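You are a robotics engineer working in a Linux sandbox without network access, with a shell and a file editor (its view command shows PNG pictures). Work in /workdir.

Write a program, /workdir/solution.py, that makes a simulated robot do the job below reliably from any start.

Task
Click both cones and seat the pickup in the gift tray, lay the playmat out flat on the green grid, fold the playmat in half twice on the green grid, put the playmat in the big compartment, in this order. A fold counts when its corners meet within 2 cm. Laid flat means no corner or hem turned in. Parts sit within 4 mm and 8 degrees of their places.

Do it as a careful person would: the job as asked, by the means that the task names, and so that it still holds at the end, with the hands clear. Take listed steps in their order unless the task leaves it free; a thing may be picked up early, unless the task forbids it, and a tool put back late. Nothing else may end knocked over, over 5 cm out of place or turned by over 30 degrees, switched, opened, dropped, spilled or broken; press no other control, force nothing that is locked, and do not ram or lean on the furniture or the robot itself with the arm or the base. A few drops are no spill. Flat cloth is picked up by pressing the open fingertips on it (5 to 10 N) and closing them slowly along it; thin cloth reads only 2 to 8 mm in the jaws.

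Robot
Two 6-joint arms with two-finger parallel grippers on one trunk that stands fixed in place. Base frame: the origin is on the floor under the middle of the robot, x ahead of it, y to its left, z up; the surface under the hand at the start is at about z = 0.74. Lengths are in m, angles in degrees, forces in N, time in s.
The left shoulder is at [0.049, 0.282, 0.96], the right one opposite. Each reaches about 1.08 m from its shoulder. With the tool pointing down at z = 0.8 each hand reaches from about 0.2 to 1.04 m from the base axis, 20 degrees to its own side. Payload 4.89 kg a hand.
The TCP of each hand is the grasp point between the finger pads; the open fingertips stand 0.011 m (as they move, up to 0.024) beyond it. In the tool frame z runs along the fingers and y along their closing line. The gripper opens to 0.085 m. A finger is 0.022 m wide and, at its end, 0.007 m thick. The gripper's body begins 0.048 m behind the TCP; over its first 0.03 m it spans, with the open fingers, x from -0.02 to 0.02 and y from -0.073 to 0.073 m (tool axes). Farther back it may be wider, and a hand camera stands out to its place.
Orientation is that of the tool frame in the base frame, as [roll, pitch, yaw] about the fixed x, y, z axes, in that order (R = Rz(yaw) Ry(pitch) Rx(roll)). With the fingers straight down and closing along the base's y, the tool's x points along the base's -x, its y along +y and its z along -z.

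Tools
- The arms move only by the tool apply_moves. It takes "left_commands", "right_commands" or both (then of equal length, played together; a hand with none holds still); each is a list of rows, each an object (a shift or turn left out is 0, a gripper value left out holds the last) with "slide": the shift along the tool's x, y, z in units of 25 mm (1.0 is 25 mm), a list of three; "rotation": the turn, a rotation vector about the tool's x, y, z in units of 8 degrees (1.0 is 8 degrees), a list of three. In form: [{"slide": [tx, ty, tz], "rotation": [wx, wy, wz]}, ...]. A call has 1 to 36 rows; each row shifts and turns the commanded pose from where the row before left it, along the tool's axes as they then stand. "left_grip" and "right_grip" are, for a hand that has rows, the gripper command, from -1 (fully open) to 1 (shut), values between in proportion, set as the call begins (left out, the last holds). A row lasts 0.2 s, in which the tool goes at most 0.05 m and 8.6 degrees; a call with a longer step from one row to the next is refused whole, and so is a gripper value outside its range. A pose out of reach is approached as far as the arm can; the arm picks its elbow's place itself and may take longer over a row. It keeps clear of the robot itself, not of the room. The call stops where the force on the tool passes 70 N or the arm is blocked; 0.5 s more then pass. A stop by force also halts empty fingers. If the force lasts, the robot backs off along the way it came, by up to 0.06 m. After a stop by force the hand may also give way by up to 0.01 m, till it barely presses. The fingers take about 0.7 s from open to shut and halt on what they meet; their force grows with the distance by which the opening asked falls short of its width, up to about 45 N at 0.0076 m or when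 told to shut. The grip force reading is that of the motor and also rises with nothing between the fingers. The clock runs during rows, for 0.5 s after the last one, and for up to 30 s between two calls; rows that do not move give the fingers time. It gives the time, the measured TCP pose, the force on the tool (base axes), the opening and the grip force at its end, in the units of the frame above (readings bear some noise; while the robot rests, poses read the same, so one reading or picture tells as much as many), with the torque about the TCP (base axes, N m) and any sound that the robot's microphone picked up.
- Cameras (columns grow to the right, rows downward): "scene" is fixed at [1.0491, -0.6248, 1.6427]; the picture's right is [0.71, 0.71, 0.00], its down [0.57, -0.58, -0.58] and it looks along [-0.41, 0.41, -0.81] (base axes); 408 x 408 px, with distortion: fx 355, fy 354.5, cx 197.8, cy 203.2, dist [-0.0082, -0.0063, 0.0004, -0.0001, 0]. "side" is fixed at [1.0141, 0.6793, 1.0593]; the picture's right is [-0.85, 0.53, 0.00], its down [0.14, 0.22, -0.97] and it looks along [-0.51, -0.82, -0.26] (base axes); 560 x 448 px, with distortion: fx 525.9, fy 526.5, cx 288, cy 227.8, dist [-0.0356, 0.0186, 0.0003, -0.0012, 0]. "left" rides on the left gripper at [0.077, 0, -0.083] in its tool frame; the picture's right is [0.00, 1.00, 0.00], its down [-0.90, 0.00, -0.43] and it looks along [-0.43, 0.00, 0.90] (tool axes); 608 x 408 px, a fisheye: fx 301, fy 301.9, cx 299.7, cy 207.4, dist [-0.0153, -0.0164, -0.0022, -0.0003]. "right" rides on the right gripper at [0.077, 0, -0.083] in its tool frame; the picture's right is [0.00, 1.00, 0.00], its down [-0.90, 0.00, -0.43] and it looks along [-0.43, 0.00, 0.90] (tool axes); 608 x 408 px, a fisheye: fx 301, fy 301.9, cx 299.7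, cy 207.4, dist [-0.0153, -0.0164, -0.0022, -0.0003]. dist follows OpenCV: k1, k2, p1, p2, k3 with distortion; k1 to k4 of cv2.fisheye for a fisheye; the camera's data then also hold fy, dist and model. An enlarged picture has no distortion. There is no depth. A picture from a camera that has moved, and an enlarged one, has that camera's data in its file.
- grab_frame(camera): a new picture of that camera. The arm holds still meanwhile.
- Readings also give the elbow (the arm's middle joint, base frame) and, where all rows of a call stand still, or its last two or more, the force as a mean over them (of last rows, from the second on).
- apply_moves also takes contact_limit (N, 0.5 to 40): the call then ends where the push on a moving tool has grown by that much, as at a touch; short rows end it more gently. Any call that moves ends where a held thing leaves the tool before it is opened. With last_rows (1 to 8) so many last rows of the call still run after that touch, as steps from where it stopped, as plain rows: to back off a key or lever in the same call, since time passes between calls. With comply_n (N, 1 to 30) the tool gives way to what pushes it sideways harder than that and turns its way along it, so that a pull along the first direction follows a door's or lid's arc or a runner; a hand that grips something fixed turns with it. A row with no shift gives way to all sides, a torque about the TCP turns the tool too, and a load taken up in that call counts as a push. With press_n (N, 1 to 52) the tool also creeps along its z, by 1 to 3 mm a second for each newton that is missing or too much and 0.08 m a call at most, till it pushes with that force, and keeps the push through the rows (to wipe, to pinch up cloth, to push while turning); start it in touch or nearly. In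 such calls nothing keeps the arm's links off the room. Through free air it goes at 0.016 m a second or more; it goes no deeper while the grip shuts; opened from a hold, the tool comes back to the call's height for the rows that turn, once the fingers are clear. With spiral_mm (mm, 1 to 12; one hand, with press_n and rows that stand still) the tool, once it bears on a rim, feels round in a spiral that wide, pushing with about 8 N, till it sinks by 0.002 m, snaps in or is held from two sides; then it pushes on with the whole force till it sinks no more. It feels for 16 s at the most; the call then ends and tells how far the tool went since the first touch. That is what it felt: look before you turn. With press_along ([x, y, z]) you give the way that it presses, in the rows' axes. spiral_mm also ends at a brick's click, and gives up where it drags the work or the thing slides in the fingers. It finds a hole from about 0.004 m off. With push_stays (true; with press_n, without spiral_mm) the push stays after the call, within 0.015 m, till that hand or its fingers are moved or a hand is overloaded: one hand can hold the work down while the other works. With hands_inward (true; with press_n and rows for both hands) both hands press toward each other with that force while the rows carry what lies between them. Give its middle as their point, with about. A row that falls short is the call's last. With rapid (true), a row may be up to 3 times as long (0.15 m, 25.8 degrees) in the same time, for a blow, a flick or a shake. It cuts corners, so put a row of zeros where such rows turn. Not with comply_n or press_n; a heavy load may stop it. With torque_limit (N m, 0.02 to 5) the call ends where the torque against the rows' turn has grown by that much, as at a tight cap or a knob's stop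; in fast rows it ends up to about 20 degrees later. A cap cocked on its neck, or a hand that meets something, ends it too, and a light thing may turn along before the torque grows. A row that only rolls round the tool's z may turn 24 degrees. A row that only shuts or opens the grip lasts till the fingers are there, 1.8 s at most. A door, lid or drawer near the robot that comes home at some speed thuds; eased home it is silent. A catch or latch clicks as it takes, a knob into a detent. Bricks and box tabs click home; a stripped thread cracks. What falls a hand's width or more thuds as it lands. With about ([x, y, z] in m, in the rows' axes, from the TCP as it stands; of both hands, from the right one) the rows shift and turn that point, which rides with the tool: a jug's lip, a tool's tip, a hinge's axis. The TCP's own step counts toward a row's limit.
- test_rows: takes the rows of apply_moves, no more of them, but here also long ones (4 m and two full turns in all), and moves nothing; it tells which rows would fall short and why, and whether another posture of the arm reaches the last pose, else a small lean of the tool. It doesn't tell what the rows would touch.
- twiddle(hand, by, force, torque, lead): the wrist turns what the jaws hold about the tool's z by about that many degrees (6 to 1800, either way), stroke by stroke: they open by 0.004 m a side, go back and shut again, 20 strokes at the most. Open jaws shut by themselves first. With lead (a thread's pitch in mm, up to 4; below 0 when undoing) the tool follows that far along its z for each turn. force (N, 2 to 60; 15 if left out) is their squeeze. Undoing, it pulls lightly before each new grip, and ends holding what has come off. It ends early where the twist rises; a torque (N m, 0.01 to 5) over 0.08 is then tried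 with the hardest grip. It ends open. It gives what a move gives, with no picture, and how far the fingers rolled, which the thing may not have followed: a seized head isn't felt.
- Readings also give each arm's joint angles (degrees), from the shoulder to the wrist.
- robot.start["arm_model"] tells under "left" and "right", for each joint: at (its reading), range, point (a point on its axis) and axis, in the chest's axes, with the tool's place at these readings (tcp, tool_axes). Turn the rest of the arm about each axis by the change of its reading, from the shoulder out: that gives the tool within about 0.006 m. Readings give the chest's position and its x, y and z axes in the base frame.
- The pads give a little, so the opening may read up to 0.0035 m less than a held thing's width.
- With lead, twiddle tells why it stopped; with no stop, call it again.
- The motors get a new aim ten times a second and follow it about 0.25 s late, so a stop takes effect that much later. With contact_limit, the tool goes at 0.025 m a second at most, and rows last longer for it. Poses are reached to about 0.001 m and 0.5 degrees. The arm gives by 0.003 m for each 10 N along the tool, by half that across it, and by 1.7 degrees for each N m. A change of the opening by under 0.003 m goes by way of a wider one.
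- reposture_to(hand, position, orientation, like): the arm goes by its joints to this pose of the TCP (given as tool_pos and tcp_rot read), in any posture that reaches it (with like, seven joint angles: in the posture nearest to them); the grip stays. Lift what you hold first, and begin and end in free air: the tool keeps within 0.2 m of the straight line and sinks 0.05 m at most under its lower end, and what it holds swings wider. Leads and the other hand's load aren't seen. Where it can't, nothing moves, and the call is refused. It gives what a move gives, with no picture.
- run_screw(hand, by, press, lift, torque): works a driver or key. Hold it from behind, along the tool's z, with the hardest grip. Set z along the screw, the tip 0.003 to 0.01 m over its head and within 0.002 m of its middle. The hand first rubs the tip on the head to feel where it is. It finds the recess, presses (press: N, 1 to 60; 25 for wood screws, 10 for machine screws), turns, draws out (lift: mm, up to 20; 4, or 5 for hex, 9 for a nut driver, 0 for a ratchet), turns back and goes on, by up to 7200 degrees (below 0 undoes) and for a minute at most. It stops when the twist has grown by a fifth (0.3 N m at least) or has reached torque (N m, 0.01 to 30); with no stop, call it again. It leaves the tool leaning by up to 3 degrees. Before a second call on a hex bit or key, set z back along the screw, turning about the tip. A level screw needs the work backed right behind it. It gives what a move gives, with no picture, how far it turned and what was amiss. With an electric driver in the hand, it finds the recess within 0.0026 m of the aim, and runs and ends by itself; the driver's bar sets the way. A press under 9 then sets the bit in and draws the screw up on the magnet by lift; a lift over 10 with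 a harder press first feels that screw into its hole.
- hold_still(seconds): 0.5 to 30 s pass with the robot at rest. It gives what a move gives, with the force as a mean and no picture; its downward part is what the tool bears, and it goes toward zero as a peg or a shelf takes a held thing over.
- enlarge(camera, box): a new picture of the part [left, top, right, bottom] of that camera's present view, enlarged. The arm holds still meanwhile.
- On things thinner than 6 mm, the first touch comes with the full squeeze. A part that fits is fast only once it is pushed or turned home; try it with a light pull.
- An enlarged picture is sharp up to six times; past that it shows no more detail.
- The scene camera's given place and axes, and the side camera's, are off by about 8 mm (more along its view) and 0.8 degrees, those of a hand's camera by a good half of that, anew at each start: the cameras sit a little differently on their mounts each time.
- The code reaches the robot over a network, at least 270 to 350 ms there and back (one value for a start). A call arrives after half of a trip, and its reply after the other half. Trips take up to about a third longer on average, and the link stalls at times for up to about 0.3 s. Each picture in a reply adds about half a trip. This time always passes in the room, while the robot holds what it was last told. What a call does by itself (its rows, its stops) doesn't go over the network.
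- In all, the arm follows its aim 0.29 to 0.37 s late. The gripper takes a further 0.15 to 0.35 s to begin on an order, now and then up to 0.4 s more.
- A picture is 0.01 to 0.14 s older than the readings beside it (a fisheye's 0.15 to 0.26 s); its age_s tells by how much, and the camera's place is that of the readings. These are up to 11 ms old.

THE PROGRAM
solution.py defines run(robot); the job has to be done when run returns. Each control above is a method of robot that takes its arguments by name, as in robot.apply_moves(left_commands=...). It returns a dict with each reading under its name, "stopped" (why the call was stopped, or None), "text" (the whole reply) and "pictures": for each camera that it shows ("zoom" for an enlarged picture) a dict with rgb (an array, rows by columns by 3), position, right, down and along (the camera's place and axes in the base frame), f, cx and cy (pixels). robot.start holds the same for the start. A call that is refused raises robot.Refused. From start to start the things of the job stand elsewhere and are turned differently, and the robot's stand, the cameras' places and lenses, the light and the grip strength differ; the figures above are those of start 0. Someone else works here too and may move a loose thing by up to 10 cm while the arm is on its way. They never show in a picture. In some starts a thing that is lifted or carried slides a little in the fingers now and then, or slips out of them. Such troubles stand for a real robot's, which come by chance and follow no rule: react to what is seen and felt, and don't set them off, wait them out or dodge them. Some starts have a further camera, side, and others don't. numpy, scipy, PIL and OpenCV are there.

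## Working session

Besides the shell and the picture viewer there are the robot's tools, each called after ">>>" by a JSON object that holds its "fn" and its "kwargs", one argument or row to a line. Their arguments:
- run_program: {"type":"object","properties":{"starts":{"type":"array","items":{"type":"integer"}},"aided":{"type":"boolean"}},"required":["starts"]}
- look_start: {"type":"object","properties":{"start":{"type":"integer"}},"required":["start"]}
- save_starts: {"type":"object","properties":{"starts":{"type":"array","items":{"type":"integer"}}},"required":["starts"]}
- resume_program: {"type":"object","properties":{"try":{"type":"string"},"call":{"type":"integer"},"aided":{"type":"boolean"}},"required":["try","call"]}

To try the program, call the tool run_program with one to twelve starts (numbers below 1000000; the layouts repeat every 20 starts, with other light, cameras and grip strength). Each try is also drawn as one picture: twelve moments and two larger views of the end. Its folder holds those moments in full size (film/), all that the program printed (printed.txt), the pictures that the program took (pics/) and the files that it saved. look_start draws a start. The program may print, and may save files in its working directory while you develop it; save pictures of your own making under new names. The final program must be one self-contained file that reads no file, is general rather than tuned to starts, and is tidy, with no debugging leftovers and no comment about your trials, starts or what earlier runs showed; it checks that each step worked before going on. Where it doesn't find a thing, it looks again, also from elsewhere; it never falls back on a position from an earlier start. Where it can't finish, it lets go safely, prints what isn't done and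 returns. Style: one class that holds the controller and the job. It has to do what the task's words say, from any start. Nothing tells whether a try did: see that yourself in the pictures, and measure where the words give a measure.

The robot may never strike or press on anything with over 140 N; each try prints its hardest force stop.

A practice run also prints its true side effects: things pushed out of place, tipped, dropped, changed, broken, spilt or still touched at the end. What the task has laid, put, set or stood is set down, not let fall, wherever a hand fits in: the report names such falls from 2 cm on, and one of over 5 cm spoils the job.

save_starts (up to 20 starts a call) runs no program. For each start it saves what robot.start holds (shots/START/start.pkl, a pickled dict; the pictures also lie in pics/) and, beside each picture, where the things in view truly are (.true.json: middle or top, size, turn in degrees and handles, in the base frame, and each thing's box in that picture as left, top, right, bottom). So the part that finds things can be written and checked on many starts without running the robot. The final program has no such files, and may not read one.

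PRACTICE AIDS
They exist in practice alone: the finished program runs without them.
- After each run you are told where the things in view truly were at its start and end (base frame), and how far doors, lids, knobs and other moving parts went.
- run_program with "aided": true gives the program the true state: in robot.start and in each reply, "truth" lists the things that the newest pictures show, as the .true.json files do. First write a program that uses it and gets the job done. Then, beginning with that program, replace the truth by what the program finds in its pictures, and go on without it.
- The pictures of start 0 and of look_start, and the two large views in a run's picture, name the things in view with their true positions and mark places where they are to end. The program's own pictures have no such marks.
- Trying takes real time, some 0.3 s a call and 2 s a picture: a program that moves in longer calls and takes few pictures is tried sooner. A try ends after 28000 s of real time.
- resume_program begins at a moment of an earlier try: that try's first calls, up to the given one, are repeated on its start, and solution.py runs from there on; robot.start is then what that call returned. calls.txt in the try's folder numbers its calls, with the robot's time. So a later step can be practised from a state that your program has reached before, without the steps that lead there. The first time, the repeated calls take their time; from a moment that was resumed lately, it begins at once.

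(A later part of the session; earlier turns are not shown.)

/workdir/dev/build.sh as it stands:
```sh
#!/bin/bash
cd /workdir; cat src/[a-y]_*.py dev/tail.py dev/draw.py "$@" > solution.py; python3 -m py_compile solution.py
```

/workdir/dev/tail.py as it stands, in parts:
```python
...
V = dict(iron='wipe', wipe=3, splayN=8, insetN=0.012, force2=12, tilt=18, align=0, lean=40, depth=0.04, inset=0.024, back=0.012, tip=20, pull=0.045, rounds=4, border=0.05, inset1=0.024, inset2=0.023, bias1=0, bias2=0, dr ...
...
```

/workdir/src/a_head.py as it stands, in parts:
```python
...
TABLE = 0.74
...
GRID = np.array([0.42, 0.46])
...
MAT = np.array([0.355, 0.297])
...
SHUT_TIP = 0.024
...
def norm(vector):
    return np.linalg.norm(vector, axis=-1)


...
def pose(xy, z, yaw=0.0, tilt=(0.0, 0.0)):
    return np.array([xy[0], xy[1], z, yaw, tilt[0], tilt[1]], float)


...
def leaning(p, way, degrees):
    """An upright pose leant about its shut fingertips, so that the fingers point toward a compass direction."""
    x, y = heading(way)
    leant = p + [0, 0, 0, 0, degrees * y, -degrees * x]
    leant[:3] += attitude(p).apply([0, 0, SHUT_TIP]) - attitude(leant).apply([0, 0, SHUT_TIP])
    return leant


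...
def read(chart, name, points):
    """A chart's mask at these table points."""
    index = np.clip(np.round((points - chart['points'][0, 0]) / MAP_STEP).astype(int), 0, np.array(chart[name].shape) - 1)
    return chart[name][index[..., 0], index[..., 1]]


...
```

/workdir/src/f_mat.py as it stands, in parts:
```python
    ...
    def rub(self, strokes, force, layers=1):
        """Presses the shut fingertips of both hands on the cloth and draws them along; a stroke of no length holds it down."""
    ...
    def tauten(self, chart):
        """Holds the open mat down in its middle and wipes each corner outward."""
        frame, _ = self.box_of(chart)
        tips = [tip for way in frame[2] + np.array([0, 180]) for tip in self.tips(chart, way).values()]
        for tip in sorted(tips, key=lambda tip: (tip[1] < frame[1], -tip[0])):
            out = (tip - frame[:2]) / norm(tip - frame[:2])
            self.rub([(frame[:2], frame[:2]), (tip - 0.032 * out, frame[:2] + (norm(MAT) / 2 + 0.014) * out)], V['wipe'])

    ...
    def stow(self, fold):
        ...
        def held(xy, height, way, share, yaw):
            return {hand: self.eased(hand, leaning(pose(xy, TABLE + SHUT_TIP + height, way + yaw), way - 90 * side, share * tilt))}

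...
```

```bash
cd /workdir; python3 - <<'EOF'
p='src/f_mat.py'; s=open(p).read()
s=s.replace("leaning(pose(xy, TABLE + SHUT_TIP + height, way + yaw), way - 90 * side, share * tilt))}","leaning(pose(xy, TABLE + SHUT_TIP + height, way + yaw), way + 90 * side, share * tilt))}")
s=s.replace("""            self.rub([(frame[:2], frame[:2]), (tip - 0.032 * out, frame[:2] + (norm(MAT) / 2 + 0.014) * out)], V['wipe'])""",
"""            end = np.maximum(frame[:2] + (norm(MAT) / 2 + 0.014) * out, (self.grid[0] - GRID[0] / 2, -1))
            self.rub([(frame[:2], frame[:2]), (tip - 0.032 * out, end)], V['wipe'])""")
open(p,'w').write(s)
EOF
dev/build.sh /dev/null; python3 dev/t22.py 2>&1 | grep -E "=====|stow|Error|reach" | tr '\n' ' '; dev/build.sh dev/e34.py
```

```text
===== 20 ===== 22 ===== 23 stow True 0.7 [  0.71896292  -0.41638492 164.7183985 ] ===== 24 stow True 0.6 [  0.59889189  -0.48105673 211.14319744] ===== 26 stow True 0.6 [  0.68045063  -0.48000378 329.17932626] ===== 27 stow True 0.7 [ 0.65041274 -0.57403282 20.44685076] ===== 28 ===== 29 stow True 0.7 [  0.59749356  -0.51698283 216.84433427] ===== 33 ===== 36 stow True 0.6 [  0.65674684  -0.40773226 189.00576641] ===== 38 ===== 39 
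```

>>> {"fn": "run_program", "kwargs": {
  "starts": [20,22,23,24,26,27,28,29,33,36,38,39],
  "aided": true
}}

```text
start 20: the program ran to its end; ended at 293 s after 146 calls; force stops 0; side effects: none; picture: runs/040_start20/film.png
truly, at the start (base frame, m): gift tray middle [0.636, -0.456, 0.76], turned -161.0 degrees; mini pickup middle [0.458, 0.245, 0.753], turned -110.0 degrees; traffic cone middle [0.635, -0.048, 0.76], turned 138.0 degrees; traffic cone middle [0.498, 0.142, 0.76], turned -6.0 degrees; playmat middle [0.842, 0.239, 0.76], its own corners [[0.79, 0.345, 0.745], [0.774, 0.167, 0.746], [0.895, 0.133, 0.778], [0.919, 0.321, 0.745]], 29% lying open; green grid top [0.6, -0.09, 0.74], turned 90.0 degrees; big compartment top [0.648, -0.492, 0.744], turned -161.0 degrees; toy tray middle [0.559, 0.29, 0.746], turned -81.0 degrees; mat tray middle [0.841, 0.243, 0.757], turned -101.0 degrees; red plug middle [0.545, 0.483, 0.746], turned 0.0 degrees
truly, at the end (base frame, m): gift tray middle [0.634, -0.521, 0.76], turned -161.0 degrees; mini pickup middle [0.597, -0.415, 0.775], turned -162.0 degrees; traffic cone middle [0.523, -0.438, 0.79], turned 138.0 degrees; traffic cone middle [0.671, -0.387, 0.79], turned -8.0 degrees; playmat middle [0.607, -0.115, 0.742], its own corners [[0.784, 0.028, 0.741], [0.505, -0.006, 0.741], [0.418, -0.24, 0.741], [0.773, -0.27, 0.742]], 97% lying open; green grid top [0.6, -0.09, 0.74], turned 90.0 degrees; big compartment top [0.647, -0.557, 0.744], turned -161.0 degrees; toy tray middle [0.559, 0.29, 0.746], turned -81.0 degrees
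truly, parts that move: supply switch turns from -12 (shut) to 12 (open) degrees: -12 at the start, -12 to -12 on the way, -12 at the end
EXC RuntimeError: the playmat could not be laid flat

start 22: the program ran to its end; ended at 634 s after 283 calls; force stops 0; side effects: none; picture: runs/040_start22/film.png
truly, at the start (base frame, m): gift tray middle [0.624, -0.431, 0.76], turned -109.0 degrees; mini pickup middle [0.47, 0.164, 0.753], turned -56.0 degrees; traffic cone middle [0.464, 0.362, 0.76], turned -154.0 degrees; traffic cone middle [0.427, -0.098, 0.76], turned -95.0 degrees; playmat middle [0.832, 0.215, 0.76], its own corners [[0.763, 0.311, 0.745], [0.777, 0.132, 0.746], [0.902, 0.119, 0.778], [0.894, 0.308, 0.745]], 29% lying open; green grid top [0.6, -0.09, 0.74], turned 90.0 degrees; big compartment top [0.661, -0.444, 0.744], turned -109.0 degrees; toy tray middle [0.565, 0.162, 0.746], turned -90.0 degrees; mat tray middle [0.831, 0.218, 0.757], turned -91.0 degrees
truly, at the end (base frame, m): gift tray middle [0.624, -0.434, 0.76], turned -109.0 degrees; mini pickup middle [0.516, -0.397, 0.775], turned -109.0 degrees; traffic cone middle [0.491, -0.471, 0.79], turned -154.0 degrees; traffic cone middle [0.541, -0.323, 0.79], turned -95.0 degrees; playmat middle [0.636, -0.445, 0.754], its own corners [[0.736, -0.377, 0.745], [0.752, -0.421, 0.745], [0.727, -0.39, 0.745], [0.707, -0.432, 0.745]], 27% lying open; green grid top [0.6, -0.09, 0.74], turned 90.0 degrees; big compartment top [0.66, -0.446, 0.744], turned -109.0 degrees; yellow plug middle [0.445, 0.477, 0.746], turned 0.0 degrees; black plug middle [0.495, 0.525, 0.746], turned 0.0 degrees; red plug middle [0.545, 0.482, 0.746], turned 0.0 degrees; green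 plug middle [0.595, 0.507, 0.746], turned 0.0 degrees; supply switch middle [0.741, 0.57, 0.815], turned to -12.0 degrees (shut -12.0, open 12.0)
truly, parts that move: supply switch turns from -12 (shut) to 12 (open) degrees: -12 at the start, -12 to -12 on the way, -12 at the end

start 23: the program ran to its end; ended at 455 s after 228 calls; force stops 0; side effects: none; picture: runs/040_start23/film.png
truly, at the start (base frame, m): gift tray middle [0.718, -0.3, 0.76], turned 165.0 degrees; mini pickup middle [0.546, 0.255, 0.753], turned -139.0 degrees; traffic cone middle [0.531, -0.047, 0.76], turned 118.0 degrees; traffic cone middle [0.669, 0.029, 0.76], turned -146.0 degrees; playmat middle [0.834, 0.337, 0.76], its own corners [[0.755, 0.424, 0.745], [0.788, 0.248, 0.746], [0.914, 0.249, 0.778], [0.885, 0.436, 0.745]], 29% lying open; green grid top [0.7, 0.01, 0.74], turned 90.0 degrees; big compartment top [0.708, -0.337, 0.744], turned 165.0 degrees; toy tray middle [0.642, 0.395, 0.746], turned -89.0 degrees
truly, at the end (base frame, m): gift tray middle [0.719, -0.298, 0.76], turned 165.0 degrees; mini pickup middle [0.75, -0.188, 0.775], turned 165.0 degrees; traffic cone middle [0.673, -0.167, 0.79], turned 118.0 degrees; traffic cone middle [0.824, -0.208, 0.79], turned -145.0 degrees; playmat middle [0.71, -0.303, 0.752], its own corners [[0.762, -0.414, 0.745], [0.763, -0.406, 0.745], [0.774, -0.397, 0.745], [0.754, -0.368, 0.745]], 26% lying open; green grid top [0.7, 0.01, 0.74], turned 90.0 degrees; big compartment top [0.709, -0.335, 0.744], turned 165.0 degrees; yellow plug middle [0.545, 0.577, 0.746], turned 0.0 degrees; black plug middle [0.595, 0.625, 0.746], turned 0.0 degrees; red plug middle [0.645, 0.582, 0.746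], turned 0.0 degrees; toy tray middle [0.642, 0.395, 0.746], turned -89.0 degrees; green plug middle [0.695, 0.607, 0.746], turned 0.0 degrees
truly, parts that move: supply switch turns from -12 (shut) to 12 (open) degrees: -12 at the start, -12 to -12 on the way, -12 at the end

start 24: the program ran to its end; ended at 519 s after 270 calls; force stops 0; side effects: none; picture: runs/040_start24/film.png
truly, at the start (base frame, m): gift tray middle [0.599, -0.481, 0.76], turned -149.0 degrees; mini pickup middle [0.625, 0.15, 0.753], turned -100.0 degrees; traffic cone middle [0.472, 0.492, 0.76], turned 62.0 degrees; traffic cone middle [0.623, 0.017, 0.76], turned -91.0 degrees; playmat middle [0.78, 0.327, 0.76], its own corners [[0.709, 0.421, 0.745], [0.726, 0.243, 0.746], [0.852, 0.232, 0.778], [0.84, 0.421, 0.745]], 29% lying open; green grid top [0.6, 0.01, 0.74], turned 90.0 degrees; big compartment top [0.619, -0.514, 0.744], turned -149.0 degrees; mat tray middle [0.779, 0.33, 0.757], turned -90.0 degrees; toy tray middle [0.507, 0.379, 0.746], turned -70.0 degrees; supply switch middle [0.741, 0.67, 0.815], turned to -12.0 degrees (shut -12.0, open 12.0); red plug middle [0.545, 0.582, 0.746], turned 0.0 degrees; green plug middle [0.595, 0.607, 0.746], turned 0.0 degrees; yellow plug middle [0.445, 0.577, 0.746], turned 0.0 degrees; black plug middle [0.495, 0.625, 0.746], turned 0.0 degrees
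truly, at the end (base frame, m): gift tray middle [0.599, -0.48, 0.76], turned -149.0 degrees; mini pickup middle [0.541, -0.384, 0.775], turned -149.0 degrees; traffic cone middle [0.473, -0.423, 0.79], turned 137.0 degrees; traffic cone middle [0.607, -0.342, 0.79], turned 137.0 degrees; playmat middle [0.61, -0.495, 0.752], its own corners [[0.716, -0.544, 0.749], [0.71, -0.518, 0.745], [0.716, -0.509, 0.745], [0.691, -0.496, 0.745]], 28% lying open; green grid top [0.6, 0.01, 0.74], turned 90.0 degrees; big compartment top [0.619, -0.513, 0.744], turned -149.0 degrees; yellow plug middle [0.445, 0.577, 0.746], turned 0.0 degrees; black plug middle [0.495, 0.625, 0.746], turned 0.0 degrees; red plug middle [0.545, 0.582, 0.746], turned 0.0 degrees; toy tray middle [0.507, 0.379, 0.746], turned -70.0 degrees; green plug middle [0.595, 0.607, 0.746], turned 0.0 degrees; supply switch middle [0.741, 0.67, 0.815], turned to -12.0 degrees (shut -12.0, open 12.0)
truly, parts that move: supply switch turns from -12 (shut) to 12 (open) degrees: -12 at the start, -12 to -12 on the way, -12 at the end

start 26: the program ran to its end; ended at 445 s after 230 calls; force stops 0; side effects: none; picture: runs/040_start26/film.png
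truly, at the start (base frame, m): gift tray middle [0.682, -0.251, 0.76], turned -31.0 degrees; mini pickup middle [0.471, 0.204, 0.753], turned -97.0 degrees; traffic cone middle [0.629, -0.016, 0.76], turned -57.0 degrees; traffic cone middle [0.513, 0.023, 0.76], turned 76.0 degrees; playmat middle [0.857, 0.272, 0.76], its own corners [[0.796, 0.373, 0.745], [0.795, 0.194, 0.746], [0.919, 0.17, 0.778], [0.926, 0.36, 0.745]], 29% lying open; green grid top [0.65, -0.04, 0.74], turned 90.0 degrees; big compartment top [0.702, -0.218, 0.744], turned -31.0 degrees; toy tray middle [0.601, 0.331, 0.746], turned -78.0 degrees; mat tray middle [0.856, 0.275, 0.757], turned -96.0 degrees; red plug middle [0.595, 0.532, 0.746], turned 0.0 degrees; yellow plug middle [0.495, 0.527, 0.746], turned 0.0 degrees; green plug middle [0.645, 0.557, 0.746], turned 0.0 degrees; black plug middle [0.545, 0.575, 0.746], turned 0.0 degrees
truly, at the end (base frame, m): gift tray middle [0.682, -0.249, 0.76], turned -31.0 degrees; mini pickup middle [0.622, -0.346, 0.775], turned -31.0 degrees; traffic cone middle [0.556, -0.306, 0.79], turned -59.0 degrees; traffic cone middle [0.69, -0.387, 0.79], turned 75.0 degrees; playmat middle [0.742, -0.217, 0.763], its own corners [[0.728, -0.288, 0.757], [0.783, -0.306, 0.745], [0.809, -0.215, 0.745], [0.756, -0.265, 0.746]], 24% lying open; green grid top [0.65, -0.04, 0.74], turned 90.0 degrees; big compartment top [0.702, -0.216, 0.744], turned -31.0 degrees; yellow plug middle [0.495, 0.527, 0.746], turned 0.0 degrees; black plug middle [0.545, 0.575, 0.746], turned 0.0 degrees; red plug middle [0.595, 0.532, 0.746], turned 0.0 degrees; green plug middle [0.645, 0.557, 0.746], turned 0.0 degrees; toy tray middle [0.601, 0.331, 0.746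], turned -78.0 degrees; supply switch middle [0.791, 0.62, 0.815], turned to -12.0 degrees (shut -12.0, open 12.0)
truly, parts that move: supply switch turns from -12 (shut) to 12 (open) degrees: -12 at the start, -12 to -12 on the way, -12 at the end

start 27: the program ran to its end; ended at 529 s after 261 calls; force stops 0; side effects: none; picture: runs/040_start27/film.png
truly, at the start (base frame, m): gift tray middle [0.651, -0.385, 0.76], turned 20.0 degrees; mini pickup middle [0.582, -0.022, 0.753], turned -90.0 degrees; traffic cone middle [0.669, -0.146, 0.76], turned -173.0 degrees; traffic cone middle [0.611, -0.144, 0.76], turned -142.0 degrees; playmat middle [0.863, 0.142, 0.76], its own corners [[0.829, 0.255, 0.745], [0.784, 0.082, 0.746], [0.898, 0.028, 0.778], [0.952, 0.21, 0.745]], 29% lying open; green grid top [0.65, -0.14, 0.74], turned 90.0 degrees; big compartment top [0.638, -0.349, 0.744], turned 20.0 degrees; toy tray middle [0.64, 0.241, 0.746], turned -86.0 degrees; red plug middle [0.595, 0.433, 0.746], turned 0.0 degrees; mat tray middle [0.863, 0.145, 0.757], turned -110.0 degrees; green plug middle [0.645, 0.458, 0.746], turned 0.0 degrees; yellow plug middle [0.495, 0.428, 0.746], turned 0.0 degrees; black plug middle [0.545, 0.475, 0.746], turned 0.0 degrees; supply switch middle [0.79, 0.52, 0.815], turned to -12.0 degrees (shut -12.0, open 12.0)
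truly, at the end (base frame, m): gift tray middle [0.652, -0.384, 0.76], turned 20.0 degrees; mini pickup middle [0.692, -0.49, 0.775], turned 20.0 degrees; traffic cone middle [0.618, -0.518, 0.79], turned -171.0 degrees; traffic cone middle [0.765, -0.464, 0.79], turned -141.0 degrees; playmat middle [0.665, -0.313, 0.762], its own corners [[0.711, -0.39, 0.764], [0.758, -0.241, 0.758], [0.697, -0.212, 0.745], [0.711, -0.33, 0.745]], 27% lying open; green grid top [0.65, -0.14, 0.74], turned 90.0 degrees; big compartment top [0.638, -0.348, 0.744], turned 20.0 degrees; yellow plug middle [0.495, 0.428, 0.746], turned 0.0 degrees; black plug middle [0.545, 0.475, 0.746], turned 0.0 degrees; red plug middle [0.595, 0.433, 0.746], turned 0.0 degrees; green plug middle [0.645, 0.458, 0.746], turned 0.0 degrees; supply switch middle [0.79, 0.52, 0.815], turned to -12.0 degrees (shut -12.0, open 12.0); toy tray middle [0.64, 0.241, 0.746], turned -86.0 degrees
truly, parts that move: supply switch turns from -12 (shut) to 12 (open) degrees: -12 at the start, -12 to -12 on the way, -12 at the end

start 28: the program ran to its end; ended at 297 s after 156 calls; force stops 0; side effects: none; picture: runs/040_start28/film.png
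truly, at the start (base frame, m): gift tray middle [0.597, -0.21, 0.76], turned -105.0 degrees; mini pickup middle [0.534, 0.012, 0.753], turned 41.0 degrees; traffic cone middle [0.488, 0.31, 0.76], turned -104.0 degrees; traffic cone middle [0.542, 0.101, 0.76], turned 13.0 degrees; playmat middle [0.819, 0.234, 0.76], its own corners [[0.737, 0.319, 0.745], [0.777, 0.145, 0.746], [0.902, 0.149, 0.778], [0.867, 0.335, 0.745]], 29% lying open; green grid top [0.6, -0.09, 0.74], turned 90.0 degrees; big compartment top [0.634, -0.22, 0.744], turned -105.0 degrees; supply switch middle [0.74, 0.57, 0.815], turned to -12.0 degrees (shut -12.0, open 12.0); green plug middle [0.595, 0.508, 0.746], turned 0.0 degrees; red plug middle [0.545, 0.483, 0.746], turned 0.0 degrees; toy tray middle [0.593, 0.247, 0.746], turned -90.0 degrees; black plug middle [0.495, 0.525, 0.746], turned 0.0 degrees; mat tray middle [0.818, 0.237, 0.757], turned -83.0 degrees; yellow plug middle [0.445, 0.478, 0.746], turned 0.0 degrees
truly, at the end (base frame, m): gift tray middle [0.594, -0.492, 0.76], turned -105.0 degrees; mini pickup middle [0.483, -0.464, 0.775], turned -105.0 degrees; traffic cone middle [0.464, -0.538, 0.79], turned -35.0 degrees; traffic cone middle [0.504, -0.388, 0.79], turned 5.0 degrees; playmat middle [0.601, -0.115, 0.743], its own corners [[0.783, 0.029, 0.741], [0.511, 0.004, 0.746], [0.408, -0.241, 0.741], [0.766, -0.268, 0.742]], 94% lying open; green grid top [0.6, -0.09, 0.74], turned 90.0 degrees; big compartment top [0.631, -0.502, 0.744], turned -105.0 degrees; toy tray middle [0.593, 0.247, 0.746], turned -90.0 degrees
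truly, parts that move: supply switch turns from -12 (shut) to 12 (open) degrees: -12 at the start, -12 to -12 on the way, -12 at the end
EXC RuntimeError: the playmat could not be laid flat

start 29: the program ran to its end; ended at 573 s after 274 calls; force stops 0; side effects: none; picture: runs/040_start29/film.png
truly, at the start (base frame, m): gift tray middle [0.599, -0.516, 0.76], turned -143.0 degrees; mini pickup middle [0.507, 0.151, 0.753], turned 2.0 degrees; traffic cone middle [0.423, -0.006, 0.76], turned -140.0 degrees; traffic cone middle [0.424, 0.362, 0.76], turned -148.0 degrees; playmat middle [0.782, 0.261, 0.76], its own corners [[0.674, 0.309, 0.745], [0.775, 0.162, 0.746], [0.89, 0.212, 0.778], [0.789, 0.372, 0.745]], 29% lying open; green grid top [0.55, -0.04, 0.74], turned 90.0 degrees; big compartment top [0.622, -0.546, 0.744], turned -143.0 degrees; toy tray middle [0.524, 0.281, 0.746], turned -99.0 degrees; mat tray middle [0.779, 0.263, 0.757], turned -61.0 degrees; red plug middle [0.495, 0.532, 0.746], turned 0.0 degrees; green plug middle [0.545, 0.557, 0.746], turned 0.0 degrees; yellow plug middle [0.395, 0.527, 0.746], turned 0.0 degrees; supply switch middle [0.691, 0.62, 0.815], turned to -12.0 degrees (shut -12.0, open 12.0)
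truly, at the end (base frame, m): gift tray middle [0.598, -0.515, 0.76], turned -143.0 degrees; mini pickup middle [0.531, -0.423, 0.775], turned -142.0 degrees; traffic cone middle [0.592, -0.377, 0.79], turned -140.0 degrees; traffic cone middle [0.468, -0.471, 0.79], turned -69.0 degrees; playmat middle [0.612, -0.546, 0.756], its own corners [[0.676, -0.576, 0.745], [0.696, -0.556, 0.751], [0.69, -0.529, 0.745], [0.631, -0.552, 0.748]], 24% lying open; green grid top [0.55, -0.04, 0.74], turned 90.0 degrees; big compartment top [0.622, -0.546, 0.744], turned -143.0 degrees; yellow plug middle [0.395, 0.527, 0.746], turned 0.0 degrees; black plug middle [0.445, 0.575, 0.746], turned 0.0 degrees; red plug middle [0.495, 0.532, 0.746], turned 0.0 degrees; green plug middle [0.545, 0.557, 0.746], turned 0.0 degrees; supply switch middle [0.691, 0.62, 0.815], turned to -12.0 degrees (shut -12.0, open 12.0); toy tray middle [0.524, 0.281, 0.746], turned -99.0 degrees
truly, parts that move: supply switch turns from -12 (shut) to 12 (open) degrees: -12 at the start, -12 to -12 on the way, -12 at the end

start 33: the program ran to its end; ended at 490 s after 239 calls; force stops 0; side effects: none; picture: runs/040_start33/film.png
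truly, at the start (base frame, m): gift tray middle [0.678, -0.476, 0.76], turned -108.0 degrees; mini pickup middle [0.532, 0.322, 0.753], turned -39.0 degrees; traffic cone middle [0.452, -0.113, 0.76], turned 28.0 degrees; traffic cone middle [0.642, -0.023, 0.76], turned 37.0 degrees; playmat middle [0.749, 0.145, 0.76], its own corners [[0.692, 0.248, 0.745], [0.683, 0.07, 0.746], [0.805, 0.04, 0.778], [0.822, 0.229, 0.745]], 28% lying open; green grid top [0.6, -0.14, 0.74], turned 90.0 degrees; big compartment top [0.715, -0.488, 0.744], turned -108.0 degrees; mat tray middle [0.748, 0.148, 0.757], turned -99.0 degrees; toy tray middle [0.544, 0.162, 0.746], turned -87.0 degrees; supply switch middle [0.741, 0.52, 0.815], turned to -12.0 degrees (shut -12.0, open 12.0); red plug middle [0.545, 0.432, 0.746], turned 0.0 degrees; green plug middle [0.595, 0.457, 0.746], turned 0.0 degrees; yellow plug middle [0.445, 0.427, 0.746], turned 0.0 degrees; black plug middle [0.495, 0.475, 0.746], turned 0.0 degrees
truly, at the end (base frame, m): gift tray middle [0.677, -0.478, 0.76], turned -108.0 degrees; mini pickup middle [0.569, -0.443, 0.775], turned -108.0 degrees; traffic cone middle [0.592, -0.369, 0.79], turned 28.0 degrees; traffic cone middle [0.545, -0.517, 0.79], turned 36.0 degrees; playmat middle [0.705, -0.475, 0.753], its own corners [[0.74, -0.59, 0.749], [0.719, -0.591, 0.745], [0.735, -0.577, 0.745], [0.728, -0.551, 0.745]], 27% lying open; green grid top [0.6, -0.14, 0.74], turned 90.0 degrees; big compartment top [0.714, -0.489, 0.744], turned -108.0 degrees; yellow plug middle [0.445, 0.427, 0.746], turned 0.0 degrees; black plug middle [0.495, 0.475, 0.746], turned 0.0 degrees; red plug middle [0.545, 0.432, 0.746], turned 0.0 degrees; green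 plug middle [0.595, 0.457, 0.746], turned 0.0 degrees; supply switch middle [0.741, 0.52, 0.815], turned to -12.0 degrees (shut -12.0, open 12.0)
truly, parts that move: supply switch turns from -12 (shut) to 12 (open) degrees: -12 at the start, -12 to -12 on the way, -12 at the end

start 36: the program ran to its end; ended at 550 s after 263 calls; force stops 0; side effects: none; picture: runs/040_start36/film.png
truly, at the start (base frame, m): gift tray middle [0.657, -0.196, 0.76], turned -171.0 degrees; mini pickup middle [0.496, 0.271, 0.753], turned -15.0 degrees; traffic cone middle [0.673, 0.199, 0.76], turned 109.0 degrees; traffic cone middle [0.483, -0.048, 0.76], turned 108.0 degrees; playmat middle [0.888, 0.286, 0.76], its own corners [[0.792, 0.355, 0.745], [0.861, 0.19, 0.746], [0.984, 0.216, 0.778], [0.918, 0.393, 0.745]], 29% lying open; green grid top [0.65, 0.01, 0.74], turned 90.0 degrees; big compartment top [0.663, -0.234, 0.744], turned -171.0 degrees; toy tray middle [0.628, 0.345, 0.746], turned -81.0 degrees; yellow plug middle [0.495, 0.577, 0.746], turned 0.0 degrees; red plug middle [0.595, 0.582, 0.746], turned 0.0 degrees; black plug middle [0.545, 0.625, 0.746], turned 0.0 degrees; green plug middle [0.645, 0.607, 0.746], turned 0.0 degrees
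truly, at the end (base frame, m): gift tray middle [0.656, -0.196, 0.76], turned -171.0 degrees; mini pickup middle [0.636, -0.083, 0.775], turned -170.0 degrees; traffic cone middle [0.56, -0.096, 0.79], turned 118.0 degrees; traffic cone middle [0.714, -0.071, 0.79], turned 108.0 degrees; playmat middle [0.652, -0.227, 0.756], its own corners [[0.729, -0.303, 0.749], [0.736, -0.281, 0.747], [0.737, -0.304, 0.745], [0.731, -0.282, 0.745]], 26% lying open; green grid top [0.65, 0.01, 0.74], turned 90.0 degrees; big compartment top [0.662, -0.234, 0.744], turned -171.0 degrees; yellow plug middle [0.495, 0.577, 0.746], turned 0.0 degrees; black plug middle [0.545, 0.625, 0.746], turned 0.0 degrees; red plug middle [0.595, 0.582, 0.746], turned 0.0 degrees; green plug middle [0.645, 0.607, 0.746], turned 0.0 degrees; toy tray middle [0.628, 0.345, 0.746], turned -81.0 degrees
truly, parts that move: supply switch turns from -12 (shut) to 12 (open) degrees: -12 at the start, -12 to -12 on the way, -12 at the end

start 38: the program ran to its end; ended at 578 s after 278 calls; force stops 0; side effects: none; picture: runs/040_start38/film.png
truly, at the start (base frame, m): gift tray middle [0.571, -0.51, 0.76], turned -77.0 degrees; mini pickup middle [0.542, -0.018, 0.753], turned -29.0 degrees; traffic cone middle [0.418, -0.051, 0.76], turned -96.0 degrees; traffic cone middle [0.475, 0.314, 0.764], turned -24.0 degrees; playmat middle [0.719, 0.188, 0.76], its own corners [[0.628, 0.263, 0.745], [0.687, 0.094, 0.746], [0.811, 0.113, 0.778], [0.755, 0.294, 0.745]], 29% lying open; green grid top [0.55, -0.09, 0.74], turned 90.0 degrees; big compartment top [0.608, -0.501, 0.744], turned -77.0 degrees; mat tray middle [0.717, 0.191, 0.757], turned -76.0 degrees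; toy tray middle [0.498, 0.282, 0.746], turned -74.0 degrees; red plug middle [0.495, 0.483, 0.746], turned 0.0 degrees; green plug middle [0.545, 0.508, 0.746], turned 0.0 degrees; supply switch middle [0.69, 0.57, 0.815], turned to -12.0 degrees (shut -12.0, open 12.0)
truly, at the end (base frame, m): gift tray middle [0.57, -0.51, 0.76], turned -77.0 degrees; mini pickup middle [0.46, -0.536, 0.775], turned -77.0 degrees; traffic cone middle [0.477, -0.612, 0.79], turned -96.0 degrees; traffic cone middle [0.442, -0.46, 0.79], turned 32.0 degrees; playmat middle [0.602, -0.493, 0.757], its own corners [[0.686, -0.557, 0.753], [0.681, -0.559, 0.745], [0.691, -0.546, 0.745], [0.638, -0.547, 0.746]], 24% lying open; green grid top [0.55, -0.09, 0.74], turned 90.0 degrees; big compartment top [0.608, -0.501, 0.744], turned -77.0 degrees; yellow plug middle [0.395, 0.478, 0.746], turned 0.0 degrees; black plug middle [0.445, 0.525, 0.746], turned 0.0 degrees; red plug middle [0.495, 0.483, 0.746], turned 0.0 degrees; green plug middle [0.545, 0.508, 0.746], turned 0.0 degrees; supply switch middle [0.69, 0.57, 0.815], turned to -12.0 degrees (shut -12.0, open 12.0); toy tray middle [0.498, 0.282, 0.746], turned -74.0 degrees
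truly, parts that move: supply switch turns from -12 (shut) to 12 (open) degrees: -12 at the start, -12 to -12 on the way, -12 at the end

start 39: the program ran to its end; ended at 464 s after 237 calls; force stops 0; side effects: none; picture: runs/040_start39/film.png
truly, at the start (base frame, m): gift tray middle [0.73, -0.484, 0.76], turned -173.0 degrees; mini pickup middle [0.669, 0.293, 0.757], turned -95.0 degrees; traffic cone middle [0.67, 0.211, 0.764], turned -77.0 degrees; traffic cone middle [0.578, 0.064, 0.76], turned -94.0 degrees; playmat middle [0.887, 0.205, 0.76], its own corners [[0.864, 0.321, 0.745], [0.802, 0.153, 0.746], [0.91, 0.089, 0.778], [0.981, 0.264, 0.745]], 29% lying open; green grid top [0.7, -0.09, 0.74], turned 90.0 degrees; big compartment top [0.734, -0.523, 0.744], turned -173.0 degrees; toy tray middle [0.673, 0.295, 0.746], turned -80.0 degrees
truly, at the end (base frame, m): gift tray middle [0.729, -0.485, 0.76], turned -173.0 degrees; mini pickup middle [0.714, -0.374, 0.775], turned -173.0 degrees; traffic cone middle [0.792, -0.363, 0.79], turned -77.0 degrees; traffic cone middle [0.637, -0.382, 0.79], turned -98.0 degrees; playmat middle [0.733, -0.517, 0.755], its own corners [[0.8, -0.612, 0.751], [0.787, -0.579, 0.745], [0.831, -0.57, 0.745], [0.79, -0.577, 0.745]], 26% lying open; green grid top [0.7, -0.09, 0.74], turned 90.0 degrees; big compartment top [0.733, -0.524, 0.744], turned -173.0 degrees; yellow plug middle [0.545, 0.478, 0.746], turned 0.0 degrees; black plug middle [0.595, 0.525, 0.746], turned 0.0 degrees; red plug middle [0.645, 0.483, 0.746], turned 0.0 degrees; green plug middle [0.695, 0.508, 0.746], turned 0.0 degrees; toy tray middle [0.673, 0.295, 0.746], turned -80.0 degrees
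truly, parts that move: supply switch turns from -12 (shut) to 12 (open) degrees: -12 at the start, -12 to -12 on the way, -12 at the end
```

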